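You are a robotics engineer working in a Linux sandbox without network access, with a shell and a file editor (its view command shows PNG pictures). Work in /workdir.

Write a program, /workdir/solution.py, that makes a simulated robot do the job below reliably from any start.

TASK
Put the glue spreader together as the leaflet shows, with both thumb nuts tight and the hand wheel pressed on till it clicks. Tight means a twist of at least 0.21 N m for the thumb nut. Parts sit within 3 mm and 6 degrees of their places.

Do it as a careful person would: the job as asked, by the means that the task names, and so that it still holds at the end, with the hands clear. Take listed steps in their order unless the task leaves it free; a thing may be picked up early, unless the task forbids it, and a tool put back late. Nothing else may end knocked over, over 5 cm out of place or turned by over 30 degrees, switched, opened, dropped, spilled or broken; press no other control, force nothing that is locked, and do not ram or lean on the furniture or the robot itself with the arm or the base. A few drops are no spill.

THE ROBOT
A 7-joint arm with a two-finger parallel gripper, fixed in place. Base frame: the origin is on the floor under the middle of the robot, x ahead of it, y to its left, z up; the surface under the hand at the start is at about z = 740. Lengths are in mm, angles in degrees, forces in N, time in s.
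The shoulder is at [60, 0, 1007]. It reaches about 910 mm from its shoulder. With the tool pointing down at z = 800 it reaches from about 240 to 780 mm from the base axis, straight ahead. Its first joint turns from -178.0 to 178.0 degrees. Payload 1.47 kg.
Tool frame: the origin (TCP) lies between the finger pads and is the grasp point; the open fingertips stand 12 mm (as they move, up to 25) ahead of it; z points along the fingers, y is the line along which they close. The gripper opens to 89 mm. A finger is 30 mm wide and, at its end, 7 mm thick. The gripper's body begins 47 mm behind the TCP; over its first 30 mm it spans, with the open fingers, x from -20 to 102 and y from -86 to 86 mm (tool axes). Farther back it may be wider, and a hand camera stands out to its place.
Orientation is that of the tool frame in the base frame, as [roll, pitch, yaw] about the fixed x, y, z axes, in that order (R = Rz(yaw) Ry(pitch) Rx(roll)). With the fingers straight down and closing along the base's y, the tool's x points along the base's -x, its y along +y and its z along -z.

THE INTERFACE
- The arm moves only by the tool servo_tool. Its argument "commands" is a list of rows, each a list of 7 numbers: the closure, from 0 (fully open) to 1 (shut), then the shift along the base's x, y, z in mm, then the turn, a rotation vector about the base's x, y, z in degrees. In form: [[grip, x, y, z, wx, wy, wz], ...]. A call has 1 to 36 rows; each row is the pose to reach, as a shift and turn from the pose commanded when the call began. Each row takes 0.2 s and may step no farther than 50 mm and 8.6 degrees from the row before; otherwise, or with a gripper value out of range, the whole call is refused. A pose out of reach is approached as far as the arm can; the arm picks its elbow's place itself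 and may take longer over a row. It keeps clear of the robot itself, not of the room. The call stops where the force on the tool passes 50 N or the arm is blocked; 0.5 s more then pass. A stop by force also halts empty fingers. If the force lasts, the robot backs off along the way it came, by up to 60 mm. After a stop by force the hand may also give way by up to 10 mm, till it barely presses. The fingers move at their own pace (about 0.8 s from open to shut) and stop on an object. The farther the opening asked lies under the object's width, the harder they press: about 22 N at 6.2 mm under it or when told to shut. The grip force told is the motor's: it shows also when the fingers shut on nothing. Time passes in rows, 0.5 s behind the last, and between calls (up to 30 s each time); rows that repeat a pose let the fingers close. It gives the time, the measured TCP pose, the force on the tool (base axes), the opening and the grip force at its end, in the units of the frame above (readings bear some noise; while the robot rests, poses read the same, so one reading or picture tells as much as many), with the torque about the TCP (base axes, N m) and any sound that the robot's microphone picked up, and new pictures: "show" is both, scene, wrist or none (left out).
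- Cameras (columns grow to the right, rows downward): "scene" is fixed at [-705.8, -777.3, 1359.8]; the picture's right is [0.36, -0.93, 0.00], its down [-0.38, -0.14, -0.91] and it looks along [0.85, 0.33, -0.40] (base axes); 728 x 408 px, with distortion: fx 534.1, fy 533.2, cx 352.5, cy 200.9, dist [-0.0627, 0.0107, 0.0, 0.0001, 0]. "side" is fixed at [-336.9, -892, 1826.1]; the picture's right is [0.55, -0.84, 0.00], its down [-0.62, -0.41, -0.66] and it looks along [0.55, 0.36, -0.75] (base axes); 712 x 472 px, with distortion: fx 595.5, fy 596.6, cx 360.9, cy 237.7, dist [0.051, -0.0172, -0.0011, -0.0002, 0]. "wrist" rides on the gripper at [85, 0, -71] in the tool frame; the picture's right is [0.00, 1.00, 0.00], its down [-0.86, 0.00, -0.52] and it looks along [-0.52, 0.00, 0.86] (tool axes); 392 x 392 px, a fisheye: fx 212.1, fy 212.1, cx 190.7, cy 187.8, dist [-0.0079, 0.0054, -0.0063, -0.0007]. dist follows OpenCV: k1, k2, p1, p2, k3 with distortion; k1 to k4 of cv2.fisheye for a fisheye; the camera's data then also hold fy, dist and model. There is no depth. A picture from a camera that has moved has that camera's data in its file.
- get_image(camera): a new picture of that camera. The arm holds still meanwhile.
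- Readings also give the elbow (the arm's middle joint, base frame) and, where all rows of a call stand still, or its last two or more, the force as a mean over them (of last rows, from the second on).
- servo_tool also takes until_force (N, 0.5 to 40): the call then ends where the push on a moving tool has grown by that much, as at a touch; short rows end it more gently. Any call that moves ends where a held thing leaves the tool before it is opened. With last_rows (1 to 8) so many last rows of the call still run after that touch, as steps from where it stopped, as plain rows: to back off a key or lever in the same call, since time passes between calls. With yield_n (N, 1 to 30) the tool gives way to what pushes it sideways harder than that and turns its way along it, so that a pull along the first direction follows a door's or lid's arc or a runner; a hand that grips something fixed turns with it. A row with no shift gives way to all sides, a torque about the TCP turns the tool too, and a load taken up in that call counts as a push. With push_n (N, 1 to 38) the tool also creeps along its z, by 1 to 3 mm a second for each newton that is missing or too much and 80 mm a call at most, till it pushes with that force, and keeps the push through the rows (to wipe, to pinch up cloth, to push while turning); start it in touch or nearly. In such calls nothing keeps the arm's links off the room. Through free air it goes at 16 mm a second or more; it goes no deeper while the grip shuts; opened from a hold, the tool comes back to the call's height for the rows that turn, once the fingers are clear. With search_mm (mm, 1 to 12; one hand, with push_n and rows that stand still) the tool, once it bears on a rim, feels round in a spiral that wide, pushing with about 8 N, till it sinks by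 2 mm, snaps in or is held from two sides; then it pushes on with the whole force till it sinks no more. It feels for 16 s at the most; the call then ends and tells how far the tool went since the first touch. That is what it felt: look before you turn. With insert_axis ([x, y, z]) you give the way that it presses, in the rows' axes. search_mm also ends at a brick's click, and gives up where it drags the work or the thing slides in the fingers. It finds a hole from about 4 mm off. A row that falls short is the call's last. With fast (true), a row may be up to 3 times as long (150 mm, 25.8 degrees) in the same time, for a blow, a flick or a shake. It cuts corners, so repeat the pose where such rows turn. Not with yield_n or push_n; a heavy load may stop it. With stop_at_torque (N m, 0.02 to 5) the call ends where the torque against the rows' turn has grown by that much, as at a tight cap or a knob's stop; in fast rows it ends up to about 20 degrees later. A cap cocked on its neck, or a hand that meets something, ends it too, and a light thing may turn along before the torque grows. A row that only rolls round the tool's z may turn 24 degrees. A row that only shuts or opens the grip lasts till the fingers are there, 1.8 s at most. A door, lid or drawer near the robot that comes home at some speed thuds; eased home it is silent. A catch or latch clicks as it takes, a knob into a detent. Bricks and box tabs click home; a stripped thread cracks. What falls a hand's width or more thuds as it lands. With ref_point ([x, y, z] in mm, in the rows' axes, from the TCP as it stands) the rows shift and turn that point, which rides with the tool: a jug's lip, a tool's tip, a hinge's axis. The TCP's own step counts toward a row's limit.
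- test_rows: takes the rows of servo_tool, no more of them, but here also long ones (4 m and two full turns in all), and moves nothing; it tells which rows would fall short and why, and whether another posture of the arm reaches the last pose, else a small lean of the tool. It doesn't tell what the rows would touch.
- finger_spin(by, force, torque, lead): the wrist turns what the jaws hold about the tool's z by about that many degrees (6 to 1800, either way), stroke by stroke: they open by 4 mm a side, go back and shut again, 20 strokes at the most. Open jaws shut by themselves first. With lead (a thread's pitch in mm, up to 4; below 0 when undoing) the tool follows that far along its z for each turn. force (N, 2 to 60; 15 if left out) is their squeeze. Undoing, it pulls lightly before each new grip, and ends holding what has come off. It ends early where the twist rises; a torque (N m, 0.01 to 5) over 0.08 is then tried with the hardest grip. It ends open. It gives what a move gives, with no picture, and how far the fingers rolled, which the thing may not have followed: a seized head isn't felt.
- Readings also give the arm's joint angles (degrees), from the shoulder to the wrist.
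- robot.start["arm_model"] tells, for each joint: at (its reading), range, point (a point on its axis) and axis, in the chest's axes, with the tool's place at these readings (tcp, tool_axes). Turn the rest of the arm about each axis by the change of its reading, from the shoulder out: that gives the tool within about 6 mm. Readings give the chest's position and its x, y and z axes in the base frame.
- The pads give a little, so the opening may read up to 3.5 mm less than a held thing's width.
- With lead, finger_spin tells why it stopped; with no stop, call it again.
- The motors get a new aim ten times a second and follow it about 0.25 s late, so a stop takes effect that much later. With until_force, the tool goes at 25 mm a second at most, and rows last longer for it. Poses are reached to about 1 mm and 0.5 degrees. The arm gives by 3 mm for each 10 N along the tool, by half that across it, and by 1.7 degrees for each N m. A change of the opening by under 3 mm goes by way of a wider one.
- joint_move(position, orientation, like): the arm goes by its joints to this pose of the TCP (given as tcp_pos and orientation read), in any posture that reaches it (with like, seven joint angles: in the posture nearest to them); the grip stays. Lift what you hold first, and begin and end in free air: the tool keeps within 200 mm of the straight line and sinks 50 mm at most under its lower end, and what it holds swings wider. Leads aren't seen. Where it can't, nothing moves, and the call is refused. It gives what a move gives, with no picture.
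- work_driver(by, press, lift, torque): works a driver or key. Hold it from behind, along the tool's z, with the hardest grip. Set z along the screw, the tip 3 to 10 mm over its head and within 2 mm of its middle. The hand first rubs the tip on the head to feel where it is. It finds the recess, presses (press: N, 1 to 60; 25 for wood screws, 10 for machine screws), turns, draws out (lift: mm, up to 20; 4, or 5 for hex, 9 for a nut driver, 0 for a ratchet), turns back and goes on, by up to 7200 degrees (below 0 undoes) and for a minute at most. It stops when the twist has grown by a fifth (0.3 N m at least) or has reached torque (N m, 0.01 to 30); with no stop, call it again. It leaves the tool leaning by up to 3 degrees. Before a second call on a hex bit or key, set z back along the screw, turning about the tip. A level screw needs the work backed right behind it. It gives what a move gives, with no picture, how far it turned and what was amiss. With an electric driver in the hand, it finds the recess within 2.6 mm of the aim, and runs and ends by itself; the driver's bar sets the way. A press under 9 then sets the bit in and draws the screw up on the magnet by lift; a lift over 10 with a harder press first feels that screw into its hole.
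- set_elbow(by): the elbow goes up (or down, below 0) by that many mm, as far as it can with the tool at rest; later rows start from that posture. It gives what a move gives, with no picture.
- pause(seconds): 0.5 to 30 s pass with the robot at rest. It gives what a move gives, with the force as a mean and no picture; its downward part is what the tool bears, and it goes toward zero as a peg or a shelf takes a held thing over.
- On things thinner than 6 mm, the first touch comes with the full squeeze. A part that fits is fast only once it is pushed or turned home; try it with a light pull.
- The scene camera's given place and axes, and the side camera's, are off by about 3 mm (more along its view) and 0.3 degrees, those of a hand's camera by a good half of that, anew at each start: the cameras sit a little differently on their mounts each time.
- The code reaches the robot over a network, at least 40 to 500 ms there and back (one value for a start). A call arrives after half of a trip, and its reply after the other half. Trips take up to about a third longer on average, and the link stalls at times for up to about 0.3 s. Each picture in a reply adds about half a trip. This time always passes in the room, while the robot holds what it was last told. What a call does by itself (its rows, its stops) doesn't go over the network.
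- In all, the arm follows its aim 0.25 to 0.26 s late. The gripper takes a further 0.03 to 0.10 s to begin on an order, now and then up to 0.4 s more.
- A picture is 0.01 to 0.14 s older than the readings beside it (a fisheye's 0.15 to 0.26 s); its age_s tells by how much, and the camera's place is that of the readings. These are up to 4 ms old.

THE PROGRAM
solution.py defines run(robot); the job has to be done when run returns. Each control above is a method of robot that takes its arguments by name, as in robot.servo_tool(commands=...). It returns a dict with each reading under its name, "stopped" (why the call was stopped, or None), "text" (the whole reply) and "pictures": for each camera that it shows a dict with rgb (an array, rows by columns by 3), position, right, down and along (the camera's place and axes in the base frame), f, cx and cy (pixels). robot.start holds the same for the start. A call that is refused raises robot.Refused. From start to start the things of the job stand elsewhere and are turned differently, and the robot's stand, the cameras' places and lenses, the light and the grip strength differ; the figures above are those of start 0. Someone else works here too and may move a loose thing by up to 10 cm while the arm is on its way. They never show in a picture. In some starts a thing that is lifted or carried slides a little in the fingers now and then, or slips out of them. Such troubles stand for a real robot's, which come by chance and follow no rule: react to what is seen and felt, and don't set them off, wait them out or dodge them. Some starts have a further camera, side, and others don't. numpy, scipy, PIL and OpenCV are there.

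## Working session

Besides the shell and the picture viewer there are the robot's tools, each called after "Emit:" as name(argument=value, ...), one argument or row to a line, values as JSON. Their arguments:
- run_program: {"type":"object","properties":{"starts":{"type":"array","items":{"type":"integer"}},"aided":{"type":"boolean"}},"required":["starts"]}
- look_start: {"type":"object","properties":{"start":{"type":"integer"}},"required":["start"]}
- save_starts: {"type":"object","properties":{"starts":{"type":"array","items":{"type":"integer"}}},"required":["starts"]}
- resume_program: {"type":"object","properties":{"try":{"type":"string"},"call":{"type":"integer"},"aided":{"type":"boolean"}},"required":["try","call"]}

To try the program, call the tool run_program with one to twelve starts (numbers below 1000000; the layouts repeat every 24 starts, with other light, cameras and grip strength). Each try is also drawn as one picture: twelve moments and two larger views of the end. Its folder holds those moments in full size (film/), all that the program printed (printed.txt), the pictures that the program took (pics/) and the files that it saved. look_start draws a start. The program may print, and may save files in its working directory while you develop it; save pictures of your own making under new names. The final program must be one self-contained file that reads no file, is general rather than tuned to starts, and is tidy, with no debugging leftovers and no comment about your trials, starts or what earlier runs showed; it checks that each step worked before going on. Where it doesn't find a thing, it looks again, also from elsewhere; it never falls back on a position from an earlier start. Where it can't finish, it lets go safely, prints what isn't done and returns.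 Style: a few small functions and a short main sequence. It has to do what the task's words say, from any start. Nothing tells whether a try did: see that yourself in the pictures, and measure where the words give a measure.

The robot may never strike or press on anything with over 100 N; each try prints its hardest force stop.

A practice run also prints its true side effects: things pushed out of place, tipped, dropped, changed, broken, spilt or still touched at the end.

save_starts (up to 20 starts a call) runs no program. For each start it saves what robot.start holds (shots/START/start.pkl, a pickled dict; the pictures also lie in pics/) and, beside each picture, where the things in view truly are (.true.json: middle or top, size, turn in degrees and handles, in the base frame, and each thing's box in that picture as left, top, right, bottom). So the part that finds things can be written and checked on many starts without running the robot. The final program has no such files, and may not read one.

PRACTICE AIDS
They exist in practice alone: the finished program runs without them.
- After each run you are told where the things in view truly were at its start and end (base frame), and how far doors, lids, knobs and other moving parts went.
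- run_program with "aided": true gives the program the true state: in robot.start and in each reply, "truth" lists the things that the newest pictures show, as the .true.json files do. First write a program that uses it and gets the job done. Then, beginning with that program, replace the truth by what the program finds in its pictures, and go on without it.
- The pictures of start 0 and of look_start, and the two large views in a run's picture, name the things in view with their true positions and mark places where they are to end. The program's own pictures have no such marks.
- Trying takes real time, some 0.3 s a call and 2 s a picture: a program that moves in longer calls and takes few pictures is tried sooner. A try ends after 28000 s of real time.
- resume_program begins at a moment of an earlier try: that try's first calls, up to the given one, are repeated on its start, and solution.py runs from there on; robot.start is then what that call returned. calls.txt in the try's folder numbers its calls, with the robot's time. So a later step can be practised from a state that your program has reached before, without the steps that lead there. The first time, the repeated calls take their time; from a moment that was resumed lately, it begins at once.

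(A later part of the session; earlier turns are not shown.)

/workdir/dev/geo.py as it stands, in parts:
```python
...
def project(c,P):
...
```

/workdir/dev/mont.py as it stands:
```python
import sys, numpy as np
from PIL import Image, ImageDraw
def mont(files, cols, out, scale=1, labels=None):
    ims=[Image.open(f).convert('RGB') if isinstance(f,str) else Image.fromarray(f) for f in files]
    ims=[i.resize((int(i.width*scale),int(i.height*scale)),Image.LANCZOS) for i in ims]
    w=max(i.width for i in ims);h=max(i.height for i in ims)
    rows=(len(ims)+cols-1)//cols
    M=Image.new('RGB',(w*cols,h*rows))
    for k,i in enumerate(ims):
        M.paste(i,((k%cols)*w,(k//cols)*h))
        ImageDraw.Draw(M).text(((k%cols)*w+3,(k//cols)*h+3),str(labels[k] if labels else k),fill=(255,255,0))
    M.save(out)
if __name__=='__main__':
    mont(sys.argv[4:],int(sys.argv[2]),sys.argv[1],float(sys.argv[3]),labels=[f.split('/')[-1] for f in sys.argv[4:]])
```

Emit:
run_program(
  starts=[15,21,12,5],
  aided=true,
)

```text
start 15: the program ran to its end; ended at 129 s after 93 calls; force stops 0; side effects: none; picture: runs/005_start15/film.png
truly, at the start (base frame, mm): spreader frame middle [622.0, -9.0, 819.0], turned -98.0 degrees; glue pan middle [481.0, 169.0, 756.0], turned -177.0 degrees; brass bearing middle [496.0, 464.0, 749.0], turned 17.0 degrees; tall bearing middle [301.0, 288.0, 765.0], turned 63.0 degrees; brass bearing middle [433.0, 495.0, 749.0], turned 103.0 degrees; tall bearing middle [446.0, 254.0, 765.0], turned -97.0 degrees; grooved roller middle [537.0, -358.0, 779.0], turned -154.0 degrees; rubber roller middle [604.0, -312.0, 779.0], turned -154.0 degrees; top bridge middle [725.0, 252.0, 755.0], turned -107.0 degrees;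 thumb nut middle [570.0, 424.0, 748.0], turned 158.0 degrees; thumb nut middle [586.0, 319.0, 748.0], turned 90.0 degrees; hand wheel middle [679.0, -275.0, 787.0], turned 133.0 degrees
truly, at the end (base frame, mm): spreader frame middle [622.0, -9.0, 819.0], turned -98.0 degrees; glue pan middle [481.0, 169.0, 756.0], turned -177.0 degrees; brass bearing middle [496.0, 464.0, 749.0], turned 17.0 degrees; tall bearing middle [301.0, 288.0, 765.0], turned 63.0 degrees; brass bearing middle [433.0, 495.0, 749.0], turned 103.0 degrees; tall bearing middle [446.0, 254.0, 765.0], turned -97.0 degrees; grooved roller middle [537.0, -358.0, 779.0], turned -154.0 degrees; rubber roller middle [604.0, -312.0, 779.0], turned -154.0 degrees; top bridge middle [725.0, 252.0, 755.0], turned -107.0 degrees; thumb nut middle [570.0, 424.0, 748.0], turned 158.0 degrees; thumb nut middle [586.0, 319.0, 748.0], turned 90.0 degrees; hand wheel middle [679.0, -275.0, 787.0], turned 133.0 degrees
 8.2, 55.6, 22.2]
tall bearing 243 40 [301. 288. 812.] [ 0.8  0.1 -0.5] [0.3 0.3 0.3] [35.4, 11.0, 16.6, 130.1, -7.5, 58.0, -6.1]
tall bearing 243 59 [294. 274. 809.] [ 0.7 -0.8  0.3] [-0.4 -0.3 -0.3] [33.4, -3.7, 16.4, 150.9, 1.3, 32.6, -14.0]
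tall bearing 288 59 [306. 274. 809.] [-0.2 -0.2 -0.8] [-0.1  0.5  0.3] [34.0, -2.1, 14.0, 149.2, 1.8, 33.1, -61.8]
tall bearing 288 40 [301. 288. 812.] [-0.2  0.  -0.1] [ 0.1 -0.3 -0. ] [38.8, 6.4, 18.5, 137.0, -21.6, 51.0, -34.7]
tall bearing 333 40 [301. 288. 812.] [-0.2  0.3  1.1] [ 0.1 -0.1  0. ] [37.6, -1.4, 19.5, 148.4, -32.8, 35.3, -68.5]
tall bearing 333 59 [315. 281. 809.] [-0.2  0.6 -0.7] [-0.1 -0.2  0.1] [34.1, -0.2, 13.8, 147.1, 0.1, 33.1, -105.2]
tall bearing 378 59 [315. 293. 809.] [ 0.1 -0.3  0.2] [-0.1  0.2 -0.2] [33.8, 1.4, 14.9, 145.0, -0.2, 34.0, -148.9]
tall bearing 378 40 [301. 288. 812.] [-0.1 -1.  -0.3] [0.1 0.  0. ] [34.7, -6.6, 14.9, 159.1, -35.9, 13.7, -114.3]
glue pan 48 59 [481. 169. 826.] [-0.5 -0.8 -0. ] [-0.1  0.2 -0. ] [-2.8, 10.4, 24.7, 130.7, -6.8, 40.4, 158.8]
glue pan 48 42 [467. 154. 823.] [ 0.3  0.2 -0.3] [-0.1 -0.   0.2] [-8.7, 1.8, 29.0, 147.4, 23.2, 17.5, 130.6]
glue pan 93 42 [482. 148. 823.] [0.7 0.9 0.3] [-0.1 -0.  -0.3] [-13.6, 9.0, 27.8, 135.2, 21.4, 35.5, 83.8]
glue pan 93 59 [481. 169. 826.] [-0.7 -0.6  0.3] [0.3 0.3 0.3] [-2.3, 10.3, 24.2, 130.9, -6.2, 40.2, 113.0]
glue pan 138 59 [481. 169. 826.] [0.5 1.1 0.1] [ 0.1 -0.2 -0.1] [-5.9, 10.7, 28.1, 131.0, -8.2, 39.5, 70.2]
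glue pan 138 42 [496. 155. 823.] [ 0.1 -0.6  0.3] [ 0.2 -0.2  0. ] [-16.2, 19.6, 31.5, 120.3, 5.1, 52.0, 53.1]
glue pan 183 42 [502. 170. 823.] [-0.5 -0.2 -1.8] [-0.2  0.   0.1] [-11.4, 27.6, 34.1, 109.2, -11.0, 64.2, 25.0]
glue pan 183 59 [481. 169. 826.] [-0.6 -0.2  0.5] [-0.1  0.2 -0. ] [-14.0, 11.6, 36.1, 130.8, -10.7, 40.4, 26.8]
glue pan 228 59 [481. 169. 826.] [ 0.7  0.6 -0. ] [ 0.1 -0.1 -0.2] [-19.1, 12.5, 41.2, 130.8, -12.6, 40.1, -16.7]
glue pan 228 42 [495. 184. 823.] [-0.2 -1.1  0.2] [ 0.1 -0.1 -0. ] [-8.3, 27.8, 38.0, 109.6, -24.3, 66.6, -5.8]
glue pan 273 42 [480. 190. 823.] [-0.1  0.8  0.3] [0.1 0.2 0. ] [-11.0, 21.9, 44.1, 120.3, -35.4, 58.2, -38.1]
glue pan 273 59 [481. 169. 826.] [ 0.1 -0.5  0.6] [ 0.  -0.3  0.1] [-30.9, 15.3, 53.2, 130.7, -18.7, 41.1, -57.6]
glue pan 318 59 [481. 169. 826.] [-0.   0.7 -0.7] [-0.  -0.  -0.1] [-37.4, 19.3, 60.2, 130.0, -24.6, 43.0, -98.1]
glue pan 318 42 [466. 183. 823.] [ 0.8  0.1 -0.4] [-0.  -0.1  0. ] [-24.5, 12.0, 53.9, 135.7, -42.8, 39.4, -75.3]

start 21: the program ran to its end; ended at 85 s after 62 calls; force stops 0; side effects: none; picture: runs/005_start21/film.png
truly, at the start (base frame, mm): spreader frame middle [590.0, -326.0, 819.0], turned 155.0 degrees; glue pan middle [574.0, -103.0, 756.0], turned -97.0 degrees; brass bearing middle [663.0, -66.0, 749.0], turned 35.0 degrees; tall bearing middle [742.0, -26.0, 765.0], turned 92.0 degrees; brass bearing middle [463.0, -136.0, 749.0], turned -87.0 degrees; tall bearing middle [692.0, -147.0, 765.0], turned -150.0 degrees; grooved roller middle [434.0, -604.0, 779.0], turned 157.0 degrees; rubber roller middle [512.0, -624.0, 779.0], turned 157.0 degrees; top bridge middle [521.0, 175.0, 755.0], turned -37.0 degrees; thumb nut middle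 [560.0, 13.0, 748.0], turned 15.0 degrees; thumb nut middle [332.0, -282.0, 748.0], turned 19.0 degrees; hand wheel middle [590.0, -656.0, 787.0], turned 85.0 degrees
truly, at the end (base frame, mm): spreader frame middle [590.0, -326.0, 819.0], turned 155.0 degrees; glue pan middle [574.0, -103.0, 756.0], turned -97.0 degrees; brass bearing middle [663.0, -66.0, 749.0], turned 35.0 degrees; tall bearing middle [742.0, -26.0, 765.0], turned 92.0 degrees; brass bearing middle [463.0, -136.0, 749.0], turned -87.0 degrees; tall bearing middle [692.0, -147.0, 765.0], turned -150.0 degrees; grooved roller middle [434.0, -604.0, 779.0], turned 157.0 degrees; rubber roller middle [512.0, -624.0, 779.0], turned 157.0 degrees; top bridge middle [521.0, 175.0, 755.0], turned -37.0 degrees; thumb nut middle [560.0, 13.0, 748.0], turned 15.0 degrees; thumb nut middle [332.0, -282.0, 748.0], turned 19.0 degrees; hand wheel middle [590.0, -656.0, 787.0], turned 85.0 degrees; draining rack middle [516.0, -625.0, 771.0], turned -113.0 degrees
.3  1.2 -0.5] [ 0.1 -0.4 -0.2] [-4.2, 36.4, 28.6, 93.5, -12.6, 72.4, 20.1]
top bridge 188 65 [516. 174. 829.] [-1.1  1.   0.1] [-0.5  0.4  0.2] [-8.7, 13.6, 30.4, 128.6, -14.9, 34.8, 24.3]
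top bridge 233 65 [518. 171. 829.] [ 1.2 -0.1  1. ] [ 0.3  0.1 -0.2] [-19.3, 15.6, 38.9, 127.8, -10.2, 35.2, -26.6]
top bridge 233 40 [537. 196. 824.] [ 0.   0.8 -0.7] [ 0.1 -0.1  0.1] [-0.1, 35.5, 32.1, 96.1, -26.4, 73.2, -11.0]
top bridge 278 40 [517. 202. 824.] [-0.5 -1.6 -0.4] [-0.2 -0.3  0.1] [-3.9, 26.7, 38.0, 112.4, -39.1, 61.0, -41.9]
top bridge 278 65 [522. 170. 829.] [ 0.  -0.7 -0.6] [0.3 0.1 0. ] [-30.4, 22.5, 50.0, 123.1, -15.9, 42.1, -68.8]
top bridge 323 65 [525. 172. 829.] [-0.3  0.7  1. ] [ 0.1  0.  -0.2] [-33.3, 29.8, 56.0, 116.8, -24.4, 51.7, -106.9]
top bridge 323 40 [500. 191. 824.] [-0.1 -0.3 -0. ] [-0.1 -0.2  0.1] [-18.3, 16.6, 47.8, 130.1, -48.6, 40.6, -77.4]
thumb nut 19 59 [ 356. -274.  775.] [-1.2  4.   1.6] [ 0.  -0.   0.2] [-53.9, 8.5, 11.1, 143.5, -3.8, 28.4, 121.2]
thumb nut 19 40 [ 346. -277.  782.] [-0.  -1.9 -1.9] [-0.2  0.   0. ] [-66.8, 6.7, 18.7, 147.3, 39.8, 23.9, 76.2]
thumb nut 64 40 [ 339. -268.  782.] [ 1.5 -1.3  1. ] [ 0.2  0.1 -0. ] [-67.6, 10.8, 16.5, 138.3, 21.3, 41.6, 47.7]
thumb nut 64 59 [ 343. -259.  775.] [-0.7 -0.6  0. ] [ 0.1 -0.1  0. ] [-56.9, 6.4, 13.9, 147.0, -3.5, 26.8, 76.0]
thumb nut 109 59 [ 324. -258.  775.] [0.6 0.3 0. ] [-0.2 -0.1 -0.3] [-60.0, 4.0, 15.4, 150.2, -2.9, 25.5, 29.2]
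thumb nut 109 40 [ 327. -268.  782.] [ 1.1 -0.2 -0.6] [-0.   0.1  0.4] [-67.4, 15.0, 19.2, 131.6, 2.6, 51.7, 20.6]
thumb nut 154 40 [ 318. -275.  782.] [-0.4 -0.7  0.3] [ 0.  -0.1  0.1] [-64.8, 15.3, 20.8, 131.0, -13.6, 53.5, -8.0]
thumb nut 154 59 [ 309. -271.  775.] [-1.6  0.8 -0.1] [ 0.1  0.2 -0.4] [-69.5, 3.9, 21.5, 150.5, -3.3, 25.9, -18.7]
thumb nut 199 59 [ 308. -290.  775.] [ 0.1 -0.8 -0.1] [-0.   0.1  0.3] [-72.5, 6.5, 22.2, 147.2, -5.3, 26.8, -65.0]
thumb nut 199 40 [ 318. -287.  782.] [ 1.8 -0.4  0.8] [ 0.1 -0.2 -0.1] [-65.4, 12.0, 24.3, 136.8, -29.9, 46.0, -36.5]
thumb nut 244 40 [ 325. -296.  782.] [-0.7  1.3 -0.9] [0.  0.1 0.1] [-67.1, 7.1, 23.4, 146.0, -45.9, 29.5, -67.3]
thumb nut 244 59 [ 321. -305.  775.] [-0.4 -0.6  0. ] [ 0.  -0.1 -0. ] [-79.0, 10.1, 28.3, 143.1, -9.5, 28.3, -106.7]
thumb nut 289 59 [ 340. -306.  775.] [-1.2 -0.4  0.3] [-0.1 -0.1 -0.2] [-85.2, 13.4, 36.0, 140.1, -15.6, 30.0, -145.2]
thumb nut 289 40 [ 337. -296.  782.] [ 0.7  0.1 -0.6] [-0.   0.1 -0. ] [-72.5, 6.2, 20.6, 151.1, -57.8, 9.6, -105.3]

start 12: the program ran to its end; ended at 65 s after 48 calls; force stops 0; side effects: none; picture: runs/005_start12/film.png
truly, at the start (base frame, mm): spreader frame middle [572.0, 258.0, 819.0], turned 92.0 degrees; glue pan middle [392.0, 166.0, 756.0], turned 25.0 degrees; brass bearing middle [541.0, 705.0, 749.0], turned -63.0 degrees; tall bearing middle [654.0, 111.0, 765.0], turned 93.0 degrees; brass bearing middle [449.0, 552.0, 749.0], turned -133.0 degrees; tall bearing middle [583.0, 468.0, 765.0], turned 159.0 degrees; grooved roller middle [407.0, -111.0, 779.0], turned -166.0 degrees; rubber roller middle [481.0, -80.0, 779.0], turned -166.0 degrees; top bridge middle [658.0, 526.0, 755.0], turned -91.0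 degrees; thumb nut middle [313.0, 317.0, 748.0], turned 178.0 degrees; thumb nut middle [367.0, 272.0, 748.0], turned -122.0 degrees; hand wheel middle [563.0, -58.0, 787.0], turned 122.0 degrees; draining rack middle [485.0, -79.0, 771.0], turned -76.0 degrees
truly, at the end (base frame, mm): spreader frame middle [572.0, 258.0, 819.0], turned 92.0 degrees; glue pan middle [392.0, 166.0, 756.0], turned 25.0 degrees; brass bearing middle [541.0, 705.0, 749.0], turned -63.0 degrees; tall bearing middle [654.0, 111.0, 765.0], turned 93.0 degrees; brass bearing middle [449.0, 552.0, 749.0], turned -133.0 degrees; tall bearing middle [583.0, 468.0, 765.0], turned 159.0 degrees; grooved roller middle [407.0, -111.0, 779.0], turned -166.0 degrees; rubber roller middle [481.0, -80.0, 779.0], turned -166.0 degrees; top bridge middle [658.0, 526.0, 755.0], turned -91.0 degrees; thumb nut middle [313.0, 317.0, 748.0], turned 178.0 degrees; thumb nut middle [367.0, 272.0, 748.0], turned -122.0 degrees; hand wheel middle [563.0, -58.0, 787.0], turned 122.0 degrees; draining rack middle [485.0, -79.0, 771.0], turned -76.0 degrees
hand wheel 59 59 [571. -45. 831.] [-1.4  0.6  0.3] [-0.  -0.1  0. ] [-5.2, 18.1, 0.3, 117.6, -0.4, 44.4, 116.4]
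hand wheel 59 42 [564. -57. 834.] [ 1.8 -1.1 -0.2] [ 0.   0.4 -0.4] [-16.8, 15.3, 5.8, 123.4, 23.4, 38.2, 92.1]
hand wheel 104 42 [563. -56. 834.] [-0.8 -0.7 -0.1] [ 0.3 -0.   0.2] [-20.8, 22.0, 9.3, 111.3, 14.4, 55.4, 54.7]
hand wheel 104 59 [559. -43. 831.] [ 0.6  1.6 -0.1] [-0.  -0.2  0.1] [-10.1, 16.5, 5.6, 120.2, -2.6, 43.2, 73.1]
hand wheel 149 59 [550. -50. 831.] [ 0.6 -1.1  0.1] [-0.3  0.2  0.2] [-16.1, 15.3, 10.6, 122.0, -4.7, 43.0, 28.4]
hand wheel 149 42 [562. -57. 834.] [-0.9 -0.2  0.9] [-0.1 -0.2 -0.2] [-18.8, 27.4, 11.1, 101.6, 1.4, 66.8, 22.3]
hand wheel 194 42 [561. -58. 834.] [ 0.6  0.4 -1.2] [ 0.1  0.  -0.1] [-17.4, 28.7, 15.2, 100.3, -12.8, 68.7, -10.4]
hand wheel 194 59 [548. -62. 831.] [-1.  -0.8  0.1] [-0.2 -0.  -0. ] [-23.8, 15.3, 17.0, 122.7, -6.7, 42.6, -16.4]
hand wheel 239 59 [555. -71. 831.] [0.8 0.3 0.2] [-0.2  0.  -0. ] [-32.6, 18.0, 25.5, 120.0, -11.0, 44.1, -59.2]
hand wheel 239 42 [562. -59. 834.] [0.2 0.1 0.6] [ 0.1  0.  -0.1] [-20.2, 23.9, 21.2, 109.3, -26.3, 60.2, -43.2]
hand wheel 284 42 [563. -60. 834.] [-0.5  0.2 -1.1] [-0.1  0.2  0.2] [-26.1, 17.2, 25.4, 122.1, -35.5, 43.2, -79.9]
hand wheel 284 59 [567. -73. 831.] [0.  0.7 0.6] [ 0.1  0.  -0.2] [-37.1, 20.9, 30.5, 117.1, -14.3, 45.7, -101.9]
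hand wheel 329 59 [576. -66. 831.] [-0.2 -0.6 -0.3] [-0.  -0.   0.2] [-42.2, 24.3, 37.5, 114.8, -19.7, 47.4, -142.9]
hand wheel 329 42 [564. -59. 834.] [-0.  -0.3  0.1] [ 0.2 -0.  -0. ] [-38.9, 13.4, 32.7, 131.6, -33.6, 25.1, -127.6]
grooved roller 14 59 [ 404. -112.  853.] [ 0.  -0.7 -1.2] [-0.1 -0.   0.4] [-54.4, -12.1, 36.8, 148.2, 10.5, 42.2, 139.6]
grooved roller 59 59 [ 406. -113.  853.] [0.2 0.8 0.8] [-0.  -0.1  0. ] [-48.0, -11.4, 30.4, 148.0, 8.2, 42.1, 96.8]
grooved roller 104 59 [ 408. -114.  853.] [-0.1 -0.5 -0.2] [-0.1 -0.  -0.1] [-42.2, -10.3, 24.4, 147.7, 6.0, 41.6, 53.4]
grooved roller 149 59 [ 409. -112.  853.] [0.1 0.2 1. ] [ 0.   0.2 -0.1] [-36.6, -9.8, 19.0, 147.4, 4.6, 42.0, 9.7]
grooved roller 194 59 [ 410. -110.  853.] [-0.6 -0.1 -0.1] [0.1 0.  0.1] [-31.3, -9.6, 13.8, 147.7, 3.7, 41.5, -34.4]
grooved roller 239 59 [ 408. -109.  853.] [ 0.4  0.2 -0.2] [-0.  0.  0.] [-26.1, -9.5, 8.9, 147.7, 2.5, 41.7, -78.3]
grooved roller 284 59 [ 406. -108.  853.] [ 0.4 -0.  -0. ] [ 0.  -0.1 -0.2] [-25.4, -9.9, 8.0, 148.1, 2.4, 41.8, -123.1]

start 5: the program ran to its end; ended at 46 s after 31 calls; force stops 0; side effects: none; picture: runs/005_start5/film.png
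truly, at the start (base frame, mm): spreader frame middle [437.0, 89.0, 819.0], turned 101.0 degrees; glue pan middle [698.0, 72.0, 756.0], turned 134.0 degrees; brass bearing middle [514.0, 413.0, 749.0], turned 25.0 degrees; tall bearing middle [610.0, 271.0, 765.0], turned -109.0 degrees; brass bearing middle [456.0, 413.0, 749.0], turned -43.0 degrees; tall bearing middle [475.0, 336.0, 765.0], turned -176.0 degrees; grooved roller middle [524.0, -209.0, 779.0], turned 167.0 degrees; rubber roller middle [604.0, -215.0, 779.0], turned 167.0 degrees; top bridge middle [747.0, 436.0, 755.0], turned 29.0 degrees; thumb nut middle [589.0, 547.0, 748.0], turned 153.0 degrees; thumb nut middle [418.0, 529.0, 748.0], turned 18.0 degrees; hand wheel middle [686.0, -233.0, 787.0], turned 94.0 degrees
truly, at the end (base frame, mm): spreader frame middle [437.0, 89.0, 819.0], turned 101.0 degrees; glue pan middle [698.0, 72.0, 756.0], turned 134.0 degrees; brass bearing middle [514.0, 413.0, 749.0], turned 25.0 degrees; tall bearing middle [610.0, 271.0, 765.0], turned -109.0 degrees; brass bearing middle [456.0, 413.0, 749.0], turned -43.0 degrees; tall bearing middle [475.0, 336.0, 765.0], turned -176.0 degrees; grooved roller middle [524.0, -209.0, 779.0], turned 167.0 degrees; rubber roller middle [604.0, -215.0, 779.0], turned 167.0 degrees; top bridge middle [747.0, 436.0, 755.0], turned 29.0 degrees; thumb nut middle [589.0, 547.0, 748.0], turned 153.0 degrees; thumb nut middle [418.0, 529.0, 748.0], turned 18.0 degrees; hand wheel middle [686.0, -233.0, 787.0], turned 94.0 degrees
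spreader frame 56 70 [431.  80. 954.] [ 0.8 -0.3 -0.2] [-0.2  0.   0.3] [-36.5, -15.0, 49.3, 128.3, 3.3, 69.6, 133.4]
spreader frame 56 45 [400.  34. 936.] [-0.2  0.6  0.4] [-0.2 -0.2 -0.1] [-27.1, -32.4, 25.0, 151.0, 30.6, 55.6, 102.4]
spreader frame 101 45 [450.  24. 936.] [ 0.4 -0.   0. ] [ 0.3  0.3 -0.2] [-24.2, -10.9, 19.6, 133.1, 19.3, 62.8, 64.5]
spreader frame 101 70 [439.  78. 954.] [-1.   0.2 -0.5] [-0.1 -0.4  0.3] [-21.1, -18.3, 36.2, 135.0, -0.8, 60.0, 92.8]
spreader frame 146 70 [446.  83. 954.] [ 0.8 -0.6  0.3] [-0.3  0.4 -0.3] [-13.2, -20.7, 27.6, 140.0, 1.1, 51.4, 47.1]
spreader frame 146 45 [492.  52. 936.] [-0.6 -0.5 -0.8] [-0.2 -0.2 -0. ] [-16.9, 3.7, 20.1, 116.8, 7.2, 70.6, 34.2]
spreader frame 191 45 [502. 102. 936.] [0.1 0.7 0.5] [0.3 0.2 0. ] [-11.2, 10.7, 25.6, 108.3, -3.5, 76.0, 4.8]
spreader frame 191 70 [448.  91. 954.] [ 0.8 -0.4  0.7] [-0.1  0.2  0.1] [-10.2, -22.2, 22.3, 142.6, 11.0, 47.5, -6.4]
spreader frame 236 70 [443.  98. 954.] [-0.5  0.2 -0.7] [-0.1 -0.1 -0. ] [-1.9, -19.6, 11.9, 140.9, 15.4, 51.4, -55.3]
spreader frame 236 45 [474. 144. 936.] [0.4 0.  0.4] [ 0.3 -0.2 -0.2] [-0.3, 5.1, 23.8, 115.0, -9.6, 72.0, -28.2]
spreader frame 281 45 [424. 154. 936.] [-0.4  0.1 -0.2] [-0.3 -0.1  0.2] [3.7, -9.8, 25.2, 131.8, -10.6, 61.7, -67.3]
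spreader frame 281 70 [435. 100. 954.] [ 0.3 -0.2 -0.2] [ 0.  -0.1 -0. ] [1.4, -14.7, 7.1, 134.9, 14.9, 61.0, -100.1]
spreader frame 326 70 [428.  95. 954.] [-0.6 -0.1 -0.3] [-0.2  0.2 -0.1] [5.8, -9.8, 4.0, 128.7, 8.9, 69.7, -139.7]
spreader frame 326 45 [382. 126. 936.] [ 0.1 -0.5  0.4] [ 0.1 -0.1  0. ] [6.9, -29.6, 19.9, 150.8, -2.7, 50.0, -119.4]
```

```bash
cd /workdir; cat > dev/crops.py <<'E'
import pickle,sys
sys.path.insert(0,'/workdir/dev')
from mont import mont
def show(run,name,w,scale,cols,out,sel=None,dy=0):
    S=[s for s in pickle.load(open(f'/workdir/runs/{run}/shots.pkl','rb')) if s['tag'][0]==name]
    idx=list(range(len(S))) if sel is None else sel
    ims=[S[i]['rgb'][188+dy-w//2:188+dy+w//2,191-w//2:191+w//2][::-1,::-1].copy() for i in idx]
    mont(ims,cols,out,scale,labels=[f"{i} {S[i]['tag'][1:]}" for i in idx])
E
python3 - <<'E'
import sys; sys.path.insert(0,'dev')
from crops import *
show('005_start15','brass bearing',96,4,4,'dev/m.png',sel=range(12))
show('005_start15','tall bearing',120,3.3,4,'dev/m2.png',sel=range(12))
E
```

```text
(no output)
```

View /workdir/dev/m.png

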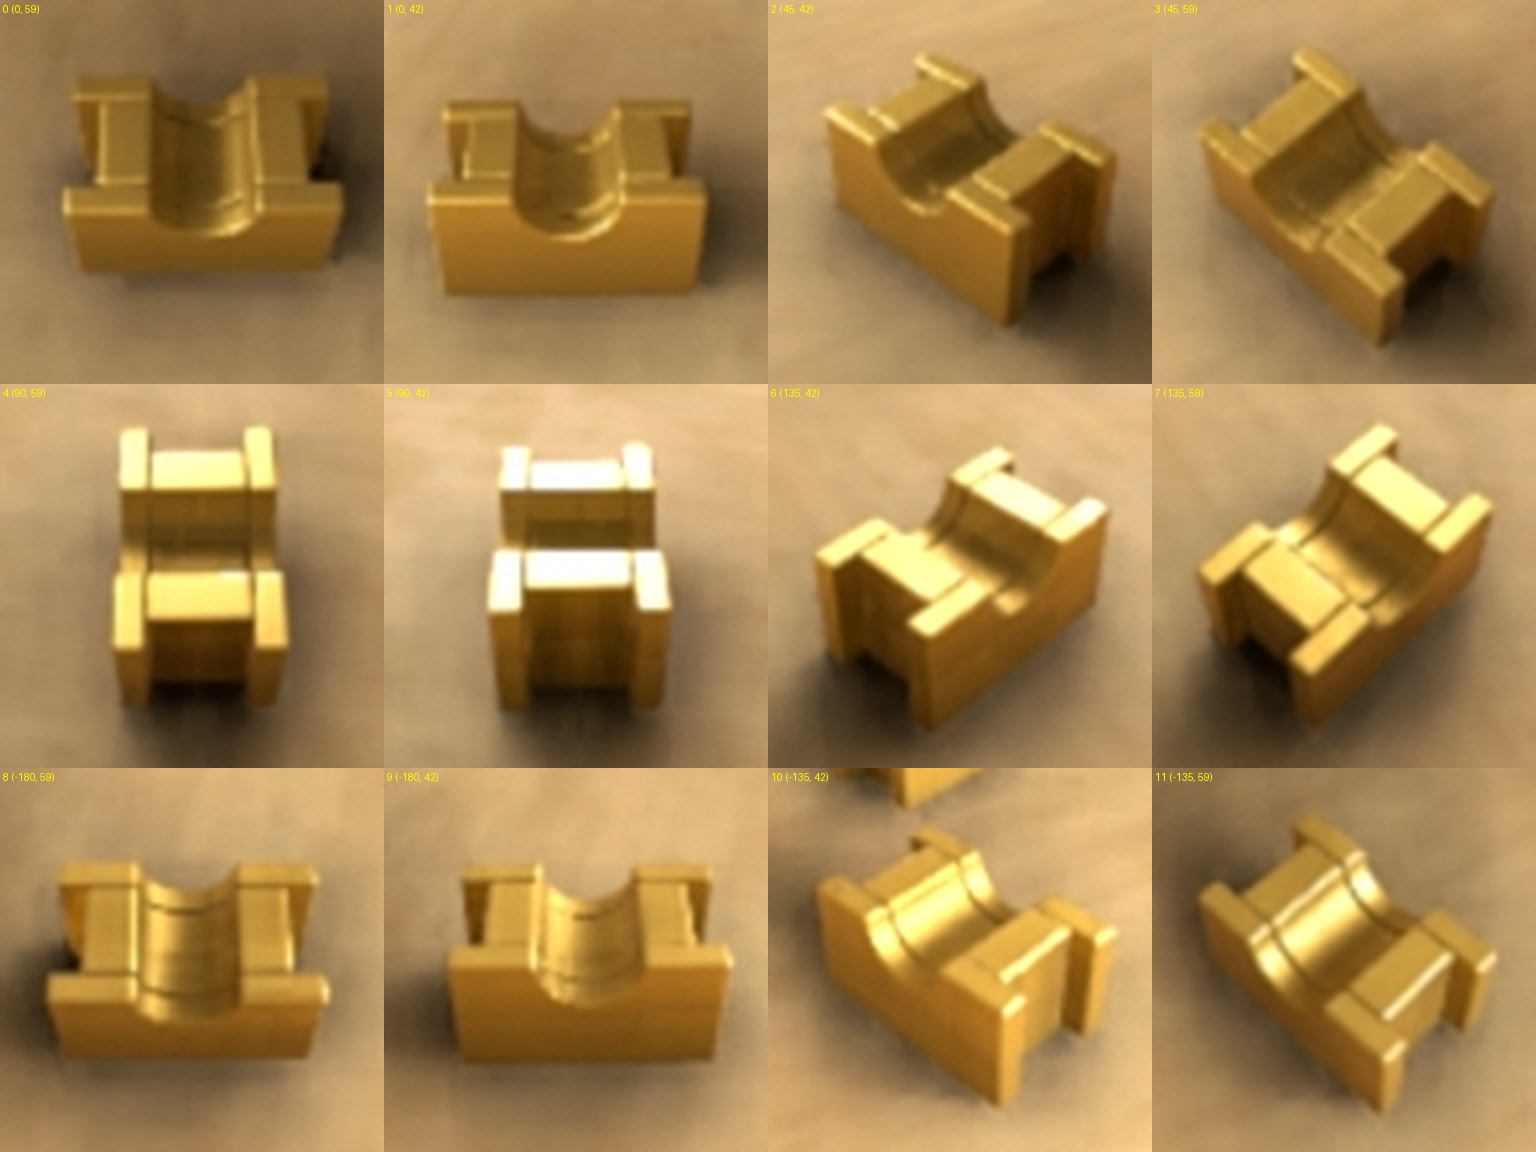

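View /workdir/dev/m2.png

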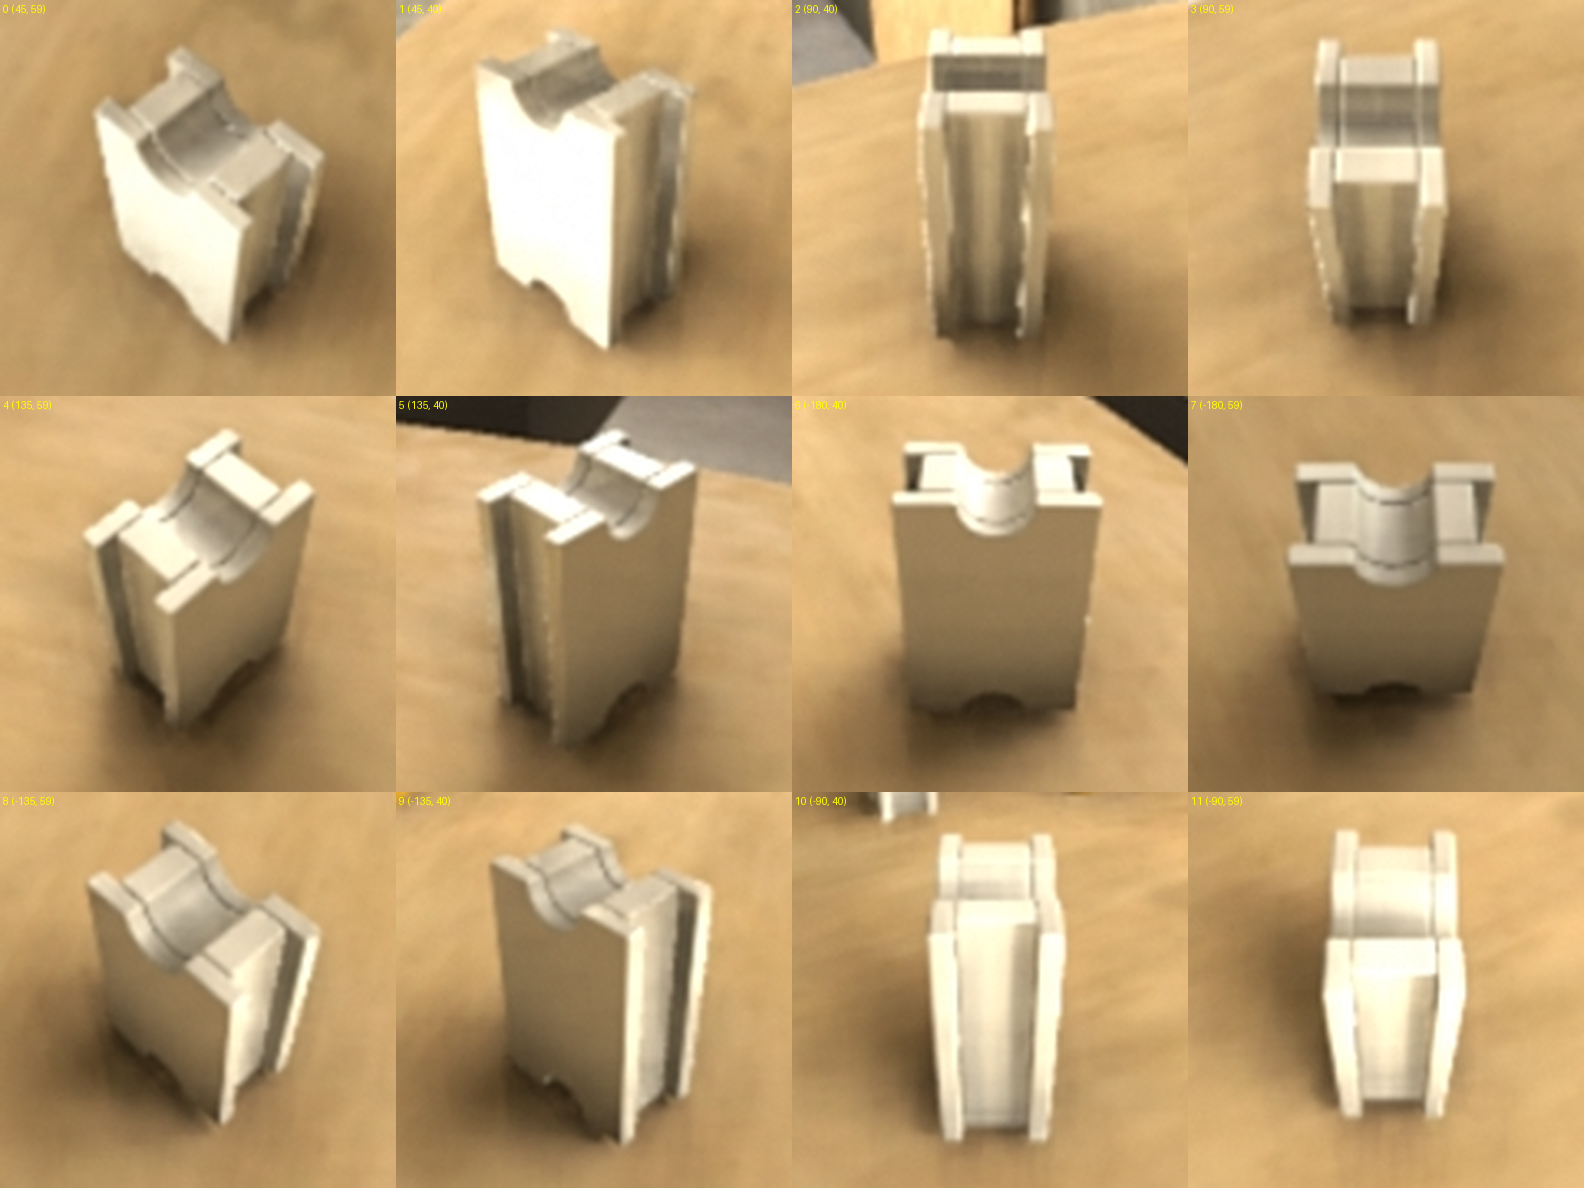

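```bash
cd /workdir; python3 - <<'E'
import sys; sys.path.insert(0,'dev')
from crops import *
show('005_start21','top bridge',300,1.6,3,'dev/m.png',sel=[0,1,3,5,6,9])
show('005_start12','hand wheel',130,3,4,'dev/m2.png',sel=[0,1,2,3,5,6,7,9])
show('005_start21','thumb nut',80,4,3,'dev/m3.png',sel=[0,1,5])
show('005_start15','glue pan',220,2,3,'dev/m4.png',sel=[0,2,5])
from mont import mont
mont(['dev/m3.png','dev/m4.png'],1,'dev/m3.png')
E
```

```text
(no output)
```

View /workdir/dev/m.png

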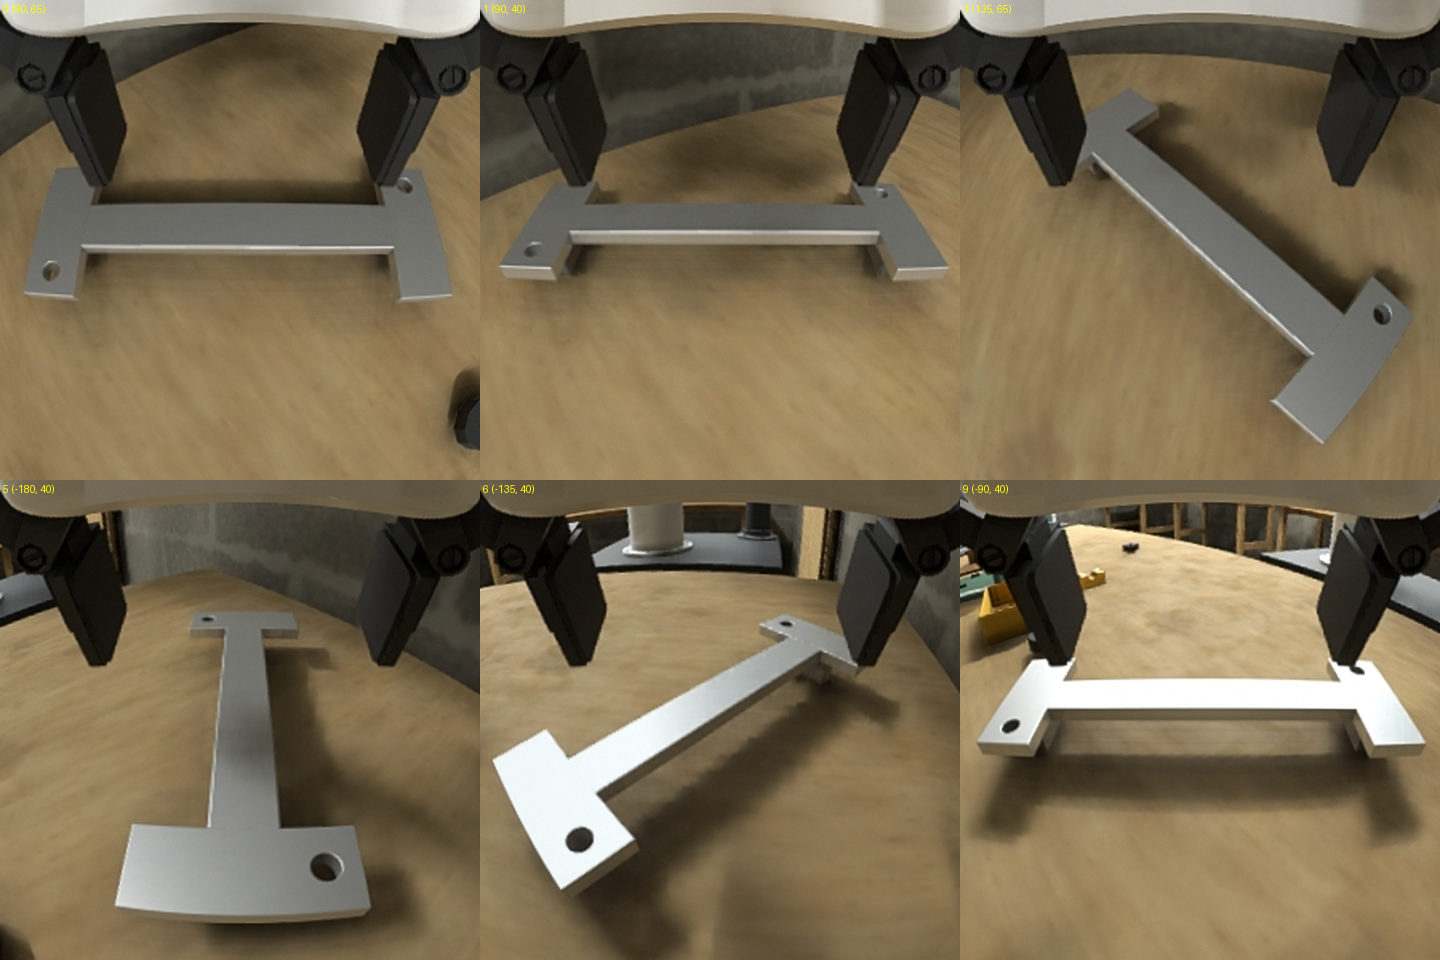

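View /workdir/dev/m2.png

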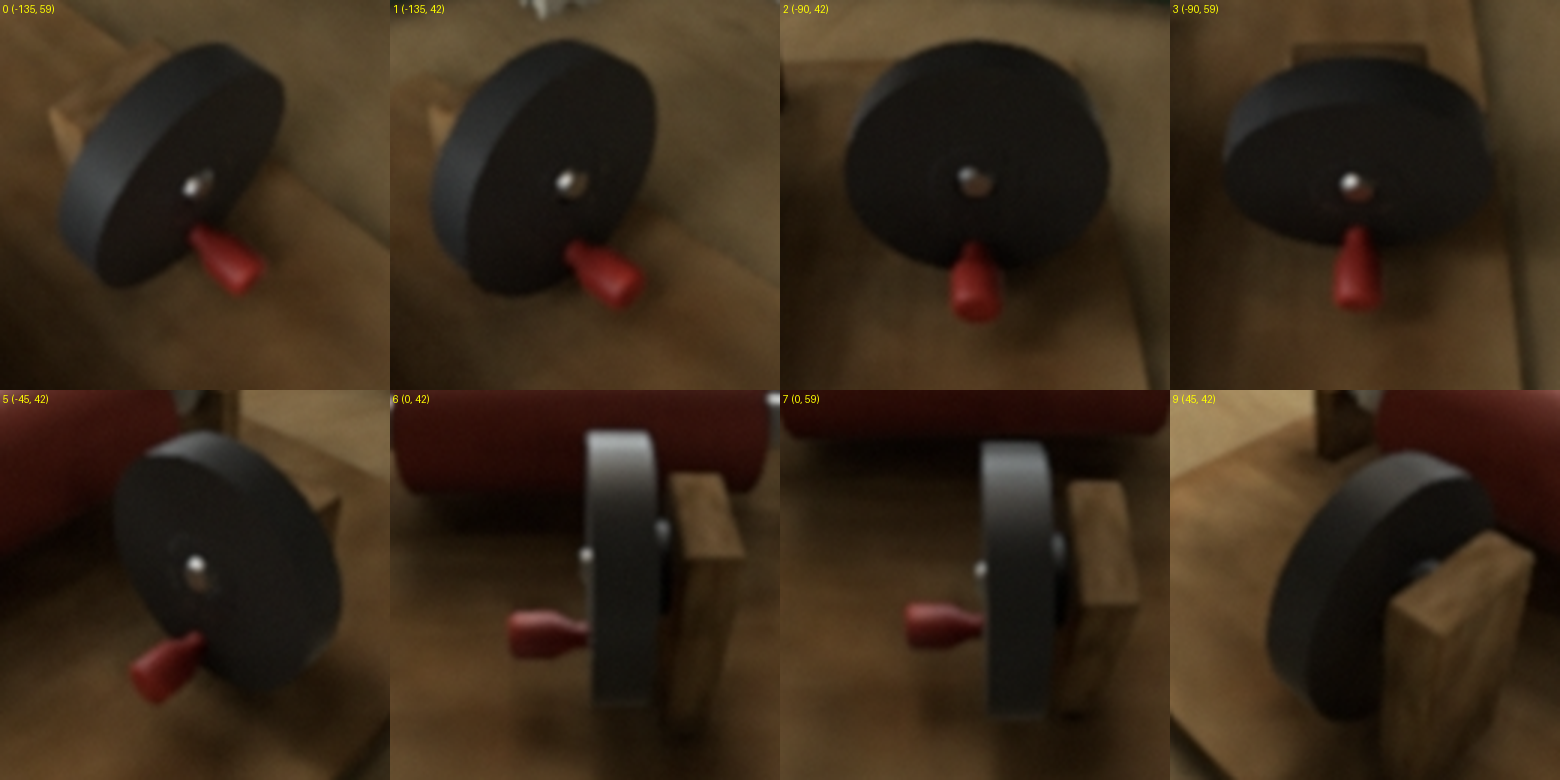

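View /workdir/dev/m3.png

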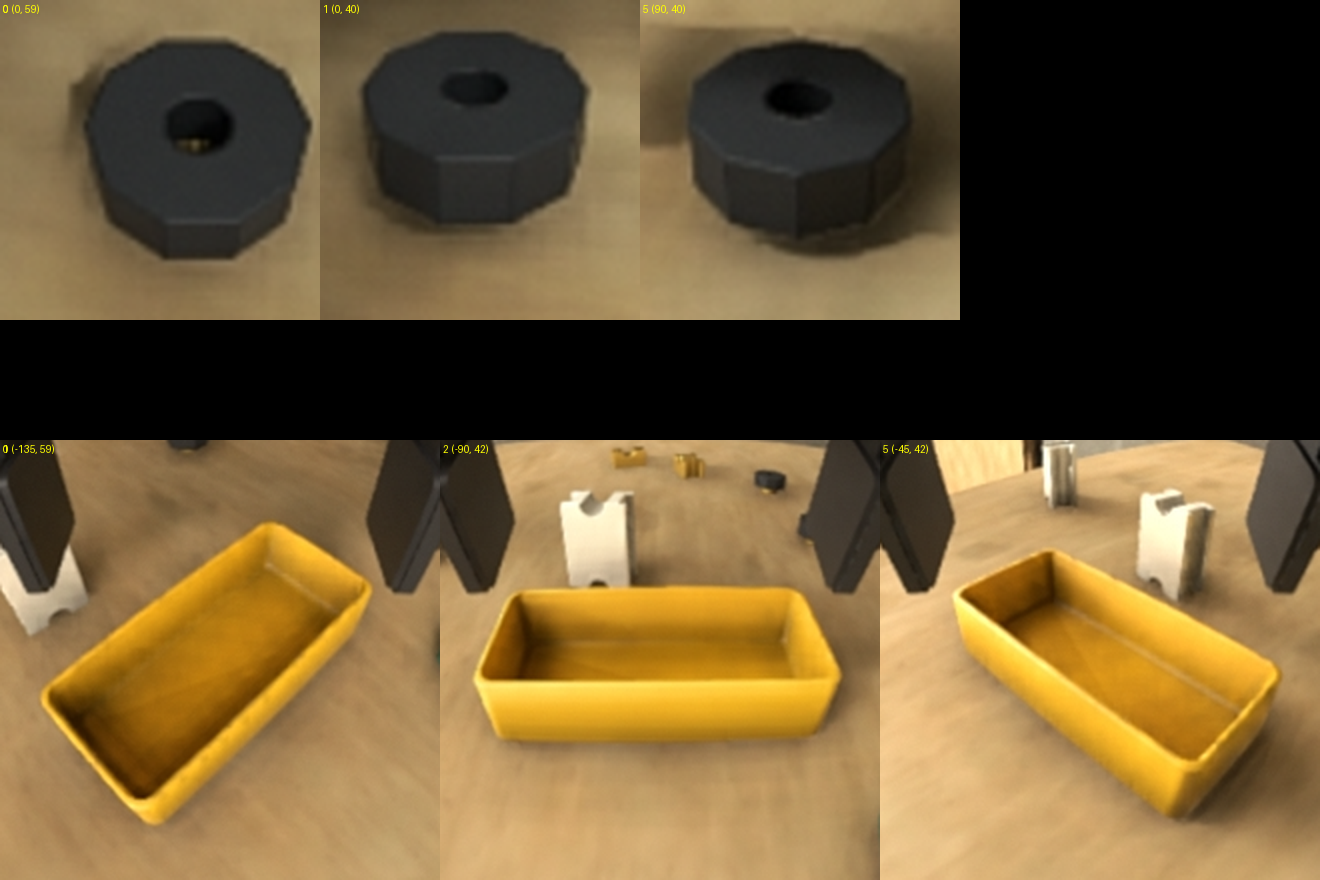

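```bash
cd /workdir; python3 - <<'E'
import sys; sys.path.insert(0,'dev')
from geo import *
from mont import mont
from scipy.spatial.transform import Rotation as Rot
S=pickle.load(open('runs/005_start5/shots.pkl','rb'))
print([s['tag'][1:] for s in S])
R=Rot.from_euler('z',101,degrees=True).as_matrix(); t=np.array([437,89,740.])
def rect(c,o,ex,ey,w,h,sc=3,R=R,t=t):
    X,Y=np.meshgrid(np.arange(-w*sc,w*sc)/sc,-np.arange(-h*sc,h*sc)/sc)
    P=np.array(o)+X[...,None]*np.array(ex)+Y[...,None]*np.array(ey)
    uv=project(c,P.reshape(-1,3)@R.T+t).reshape(*X.shape,2).astype(np.float32)
    im=cv2.remap(c['rgb'],uv[...,0],uv[...,1],cv2.INTER_CUBIC)
    im=(255*(im/255.)**0.6).astype(np.uint8)
    for k in range(-(w//20)*20,w,20): cv2.line(im,((k+w)*sc,0),((k+w)*sc,8),(255,255,0)); cv2.putText(im,str(k),((k+w)*sc-8,20),0,.35,(255,255,0))
    for k in range(-(h//20)*20,h,20): cv2.line(im,(0,(h-k)*sc),(8,(h-k)*sc),(255,255,0)); cv2.putText(im,str(k),(10,(h-k)*sc+4),0,.35,(255,255,0))
    return im
mont([rect(S[3],[0,0,10],[1,0,0],[0,1,0],125,100),rect(S[2],[-90,0,90],[0,-1,0],[0,0,1],125,100),rect(S[13],[90,0,90],[0,1,0],[0,0,1],125,100),rect(S[6],[0,18,90],[1,0,0],[0,0,1],125,100)],2,'dev/m.png')
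E
```

```text
[(-44, 70), (-44, 45), (0, 45), (0, 70), (45, 70), (45, 45), (90, 45), (90, 70), (135, 70), (135, 45), (-180, 45), (-180, 70), (-135, 70), (-135, 45)]
```

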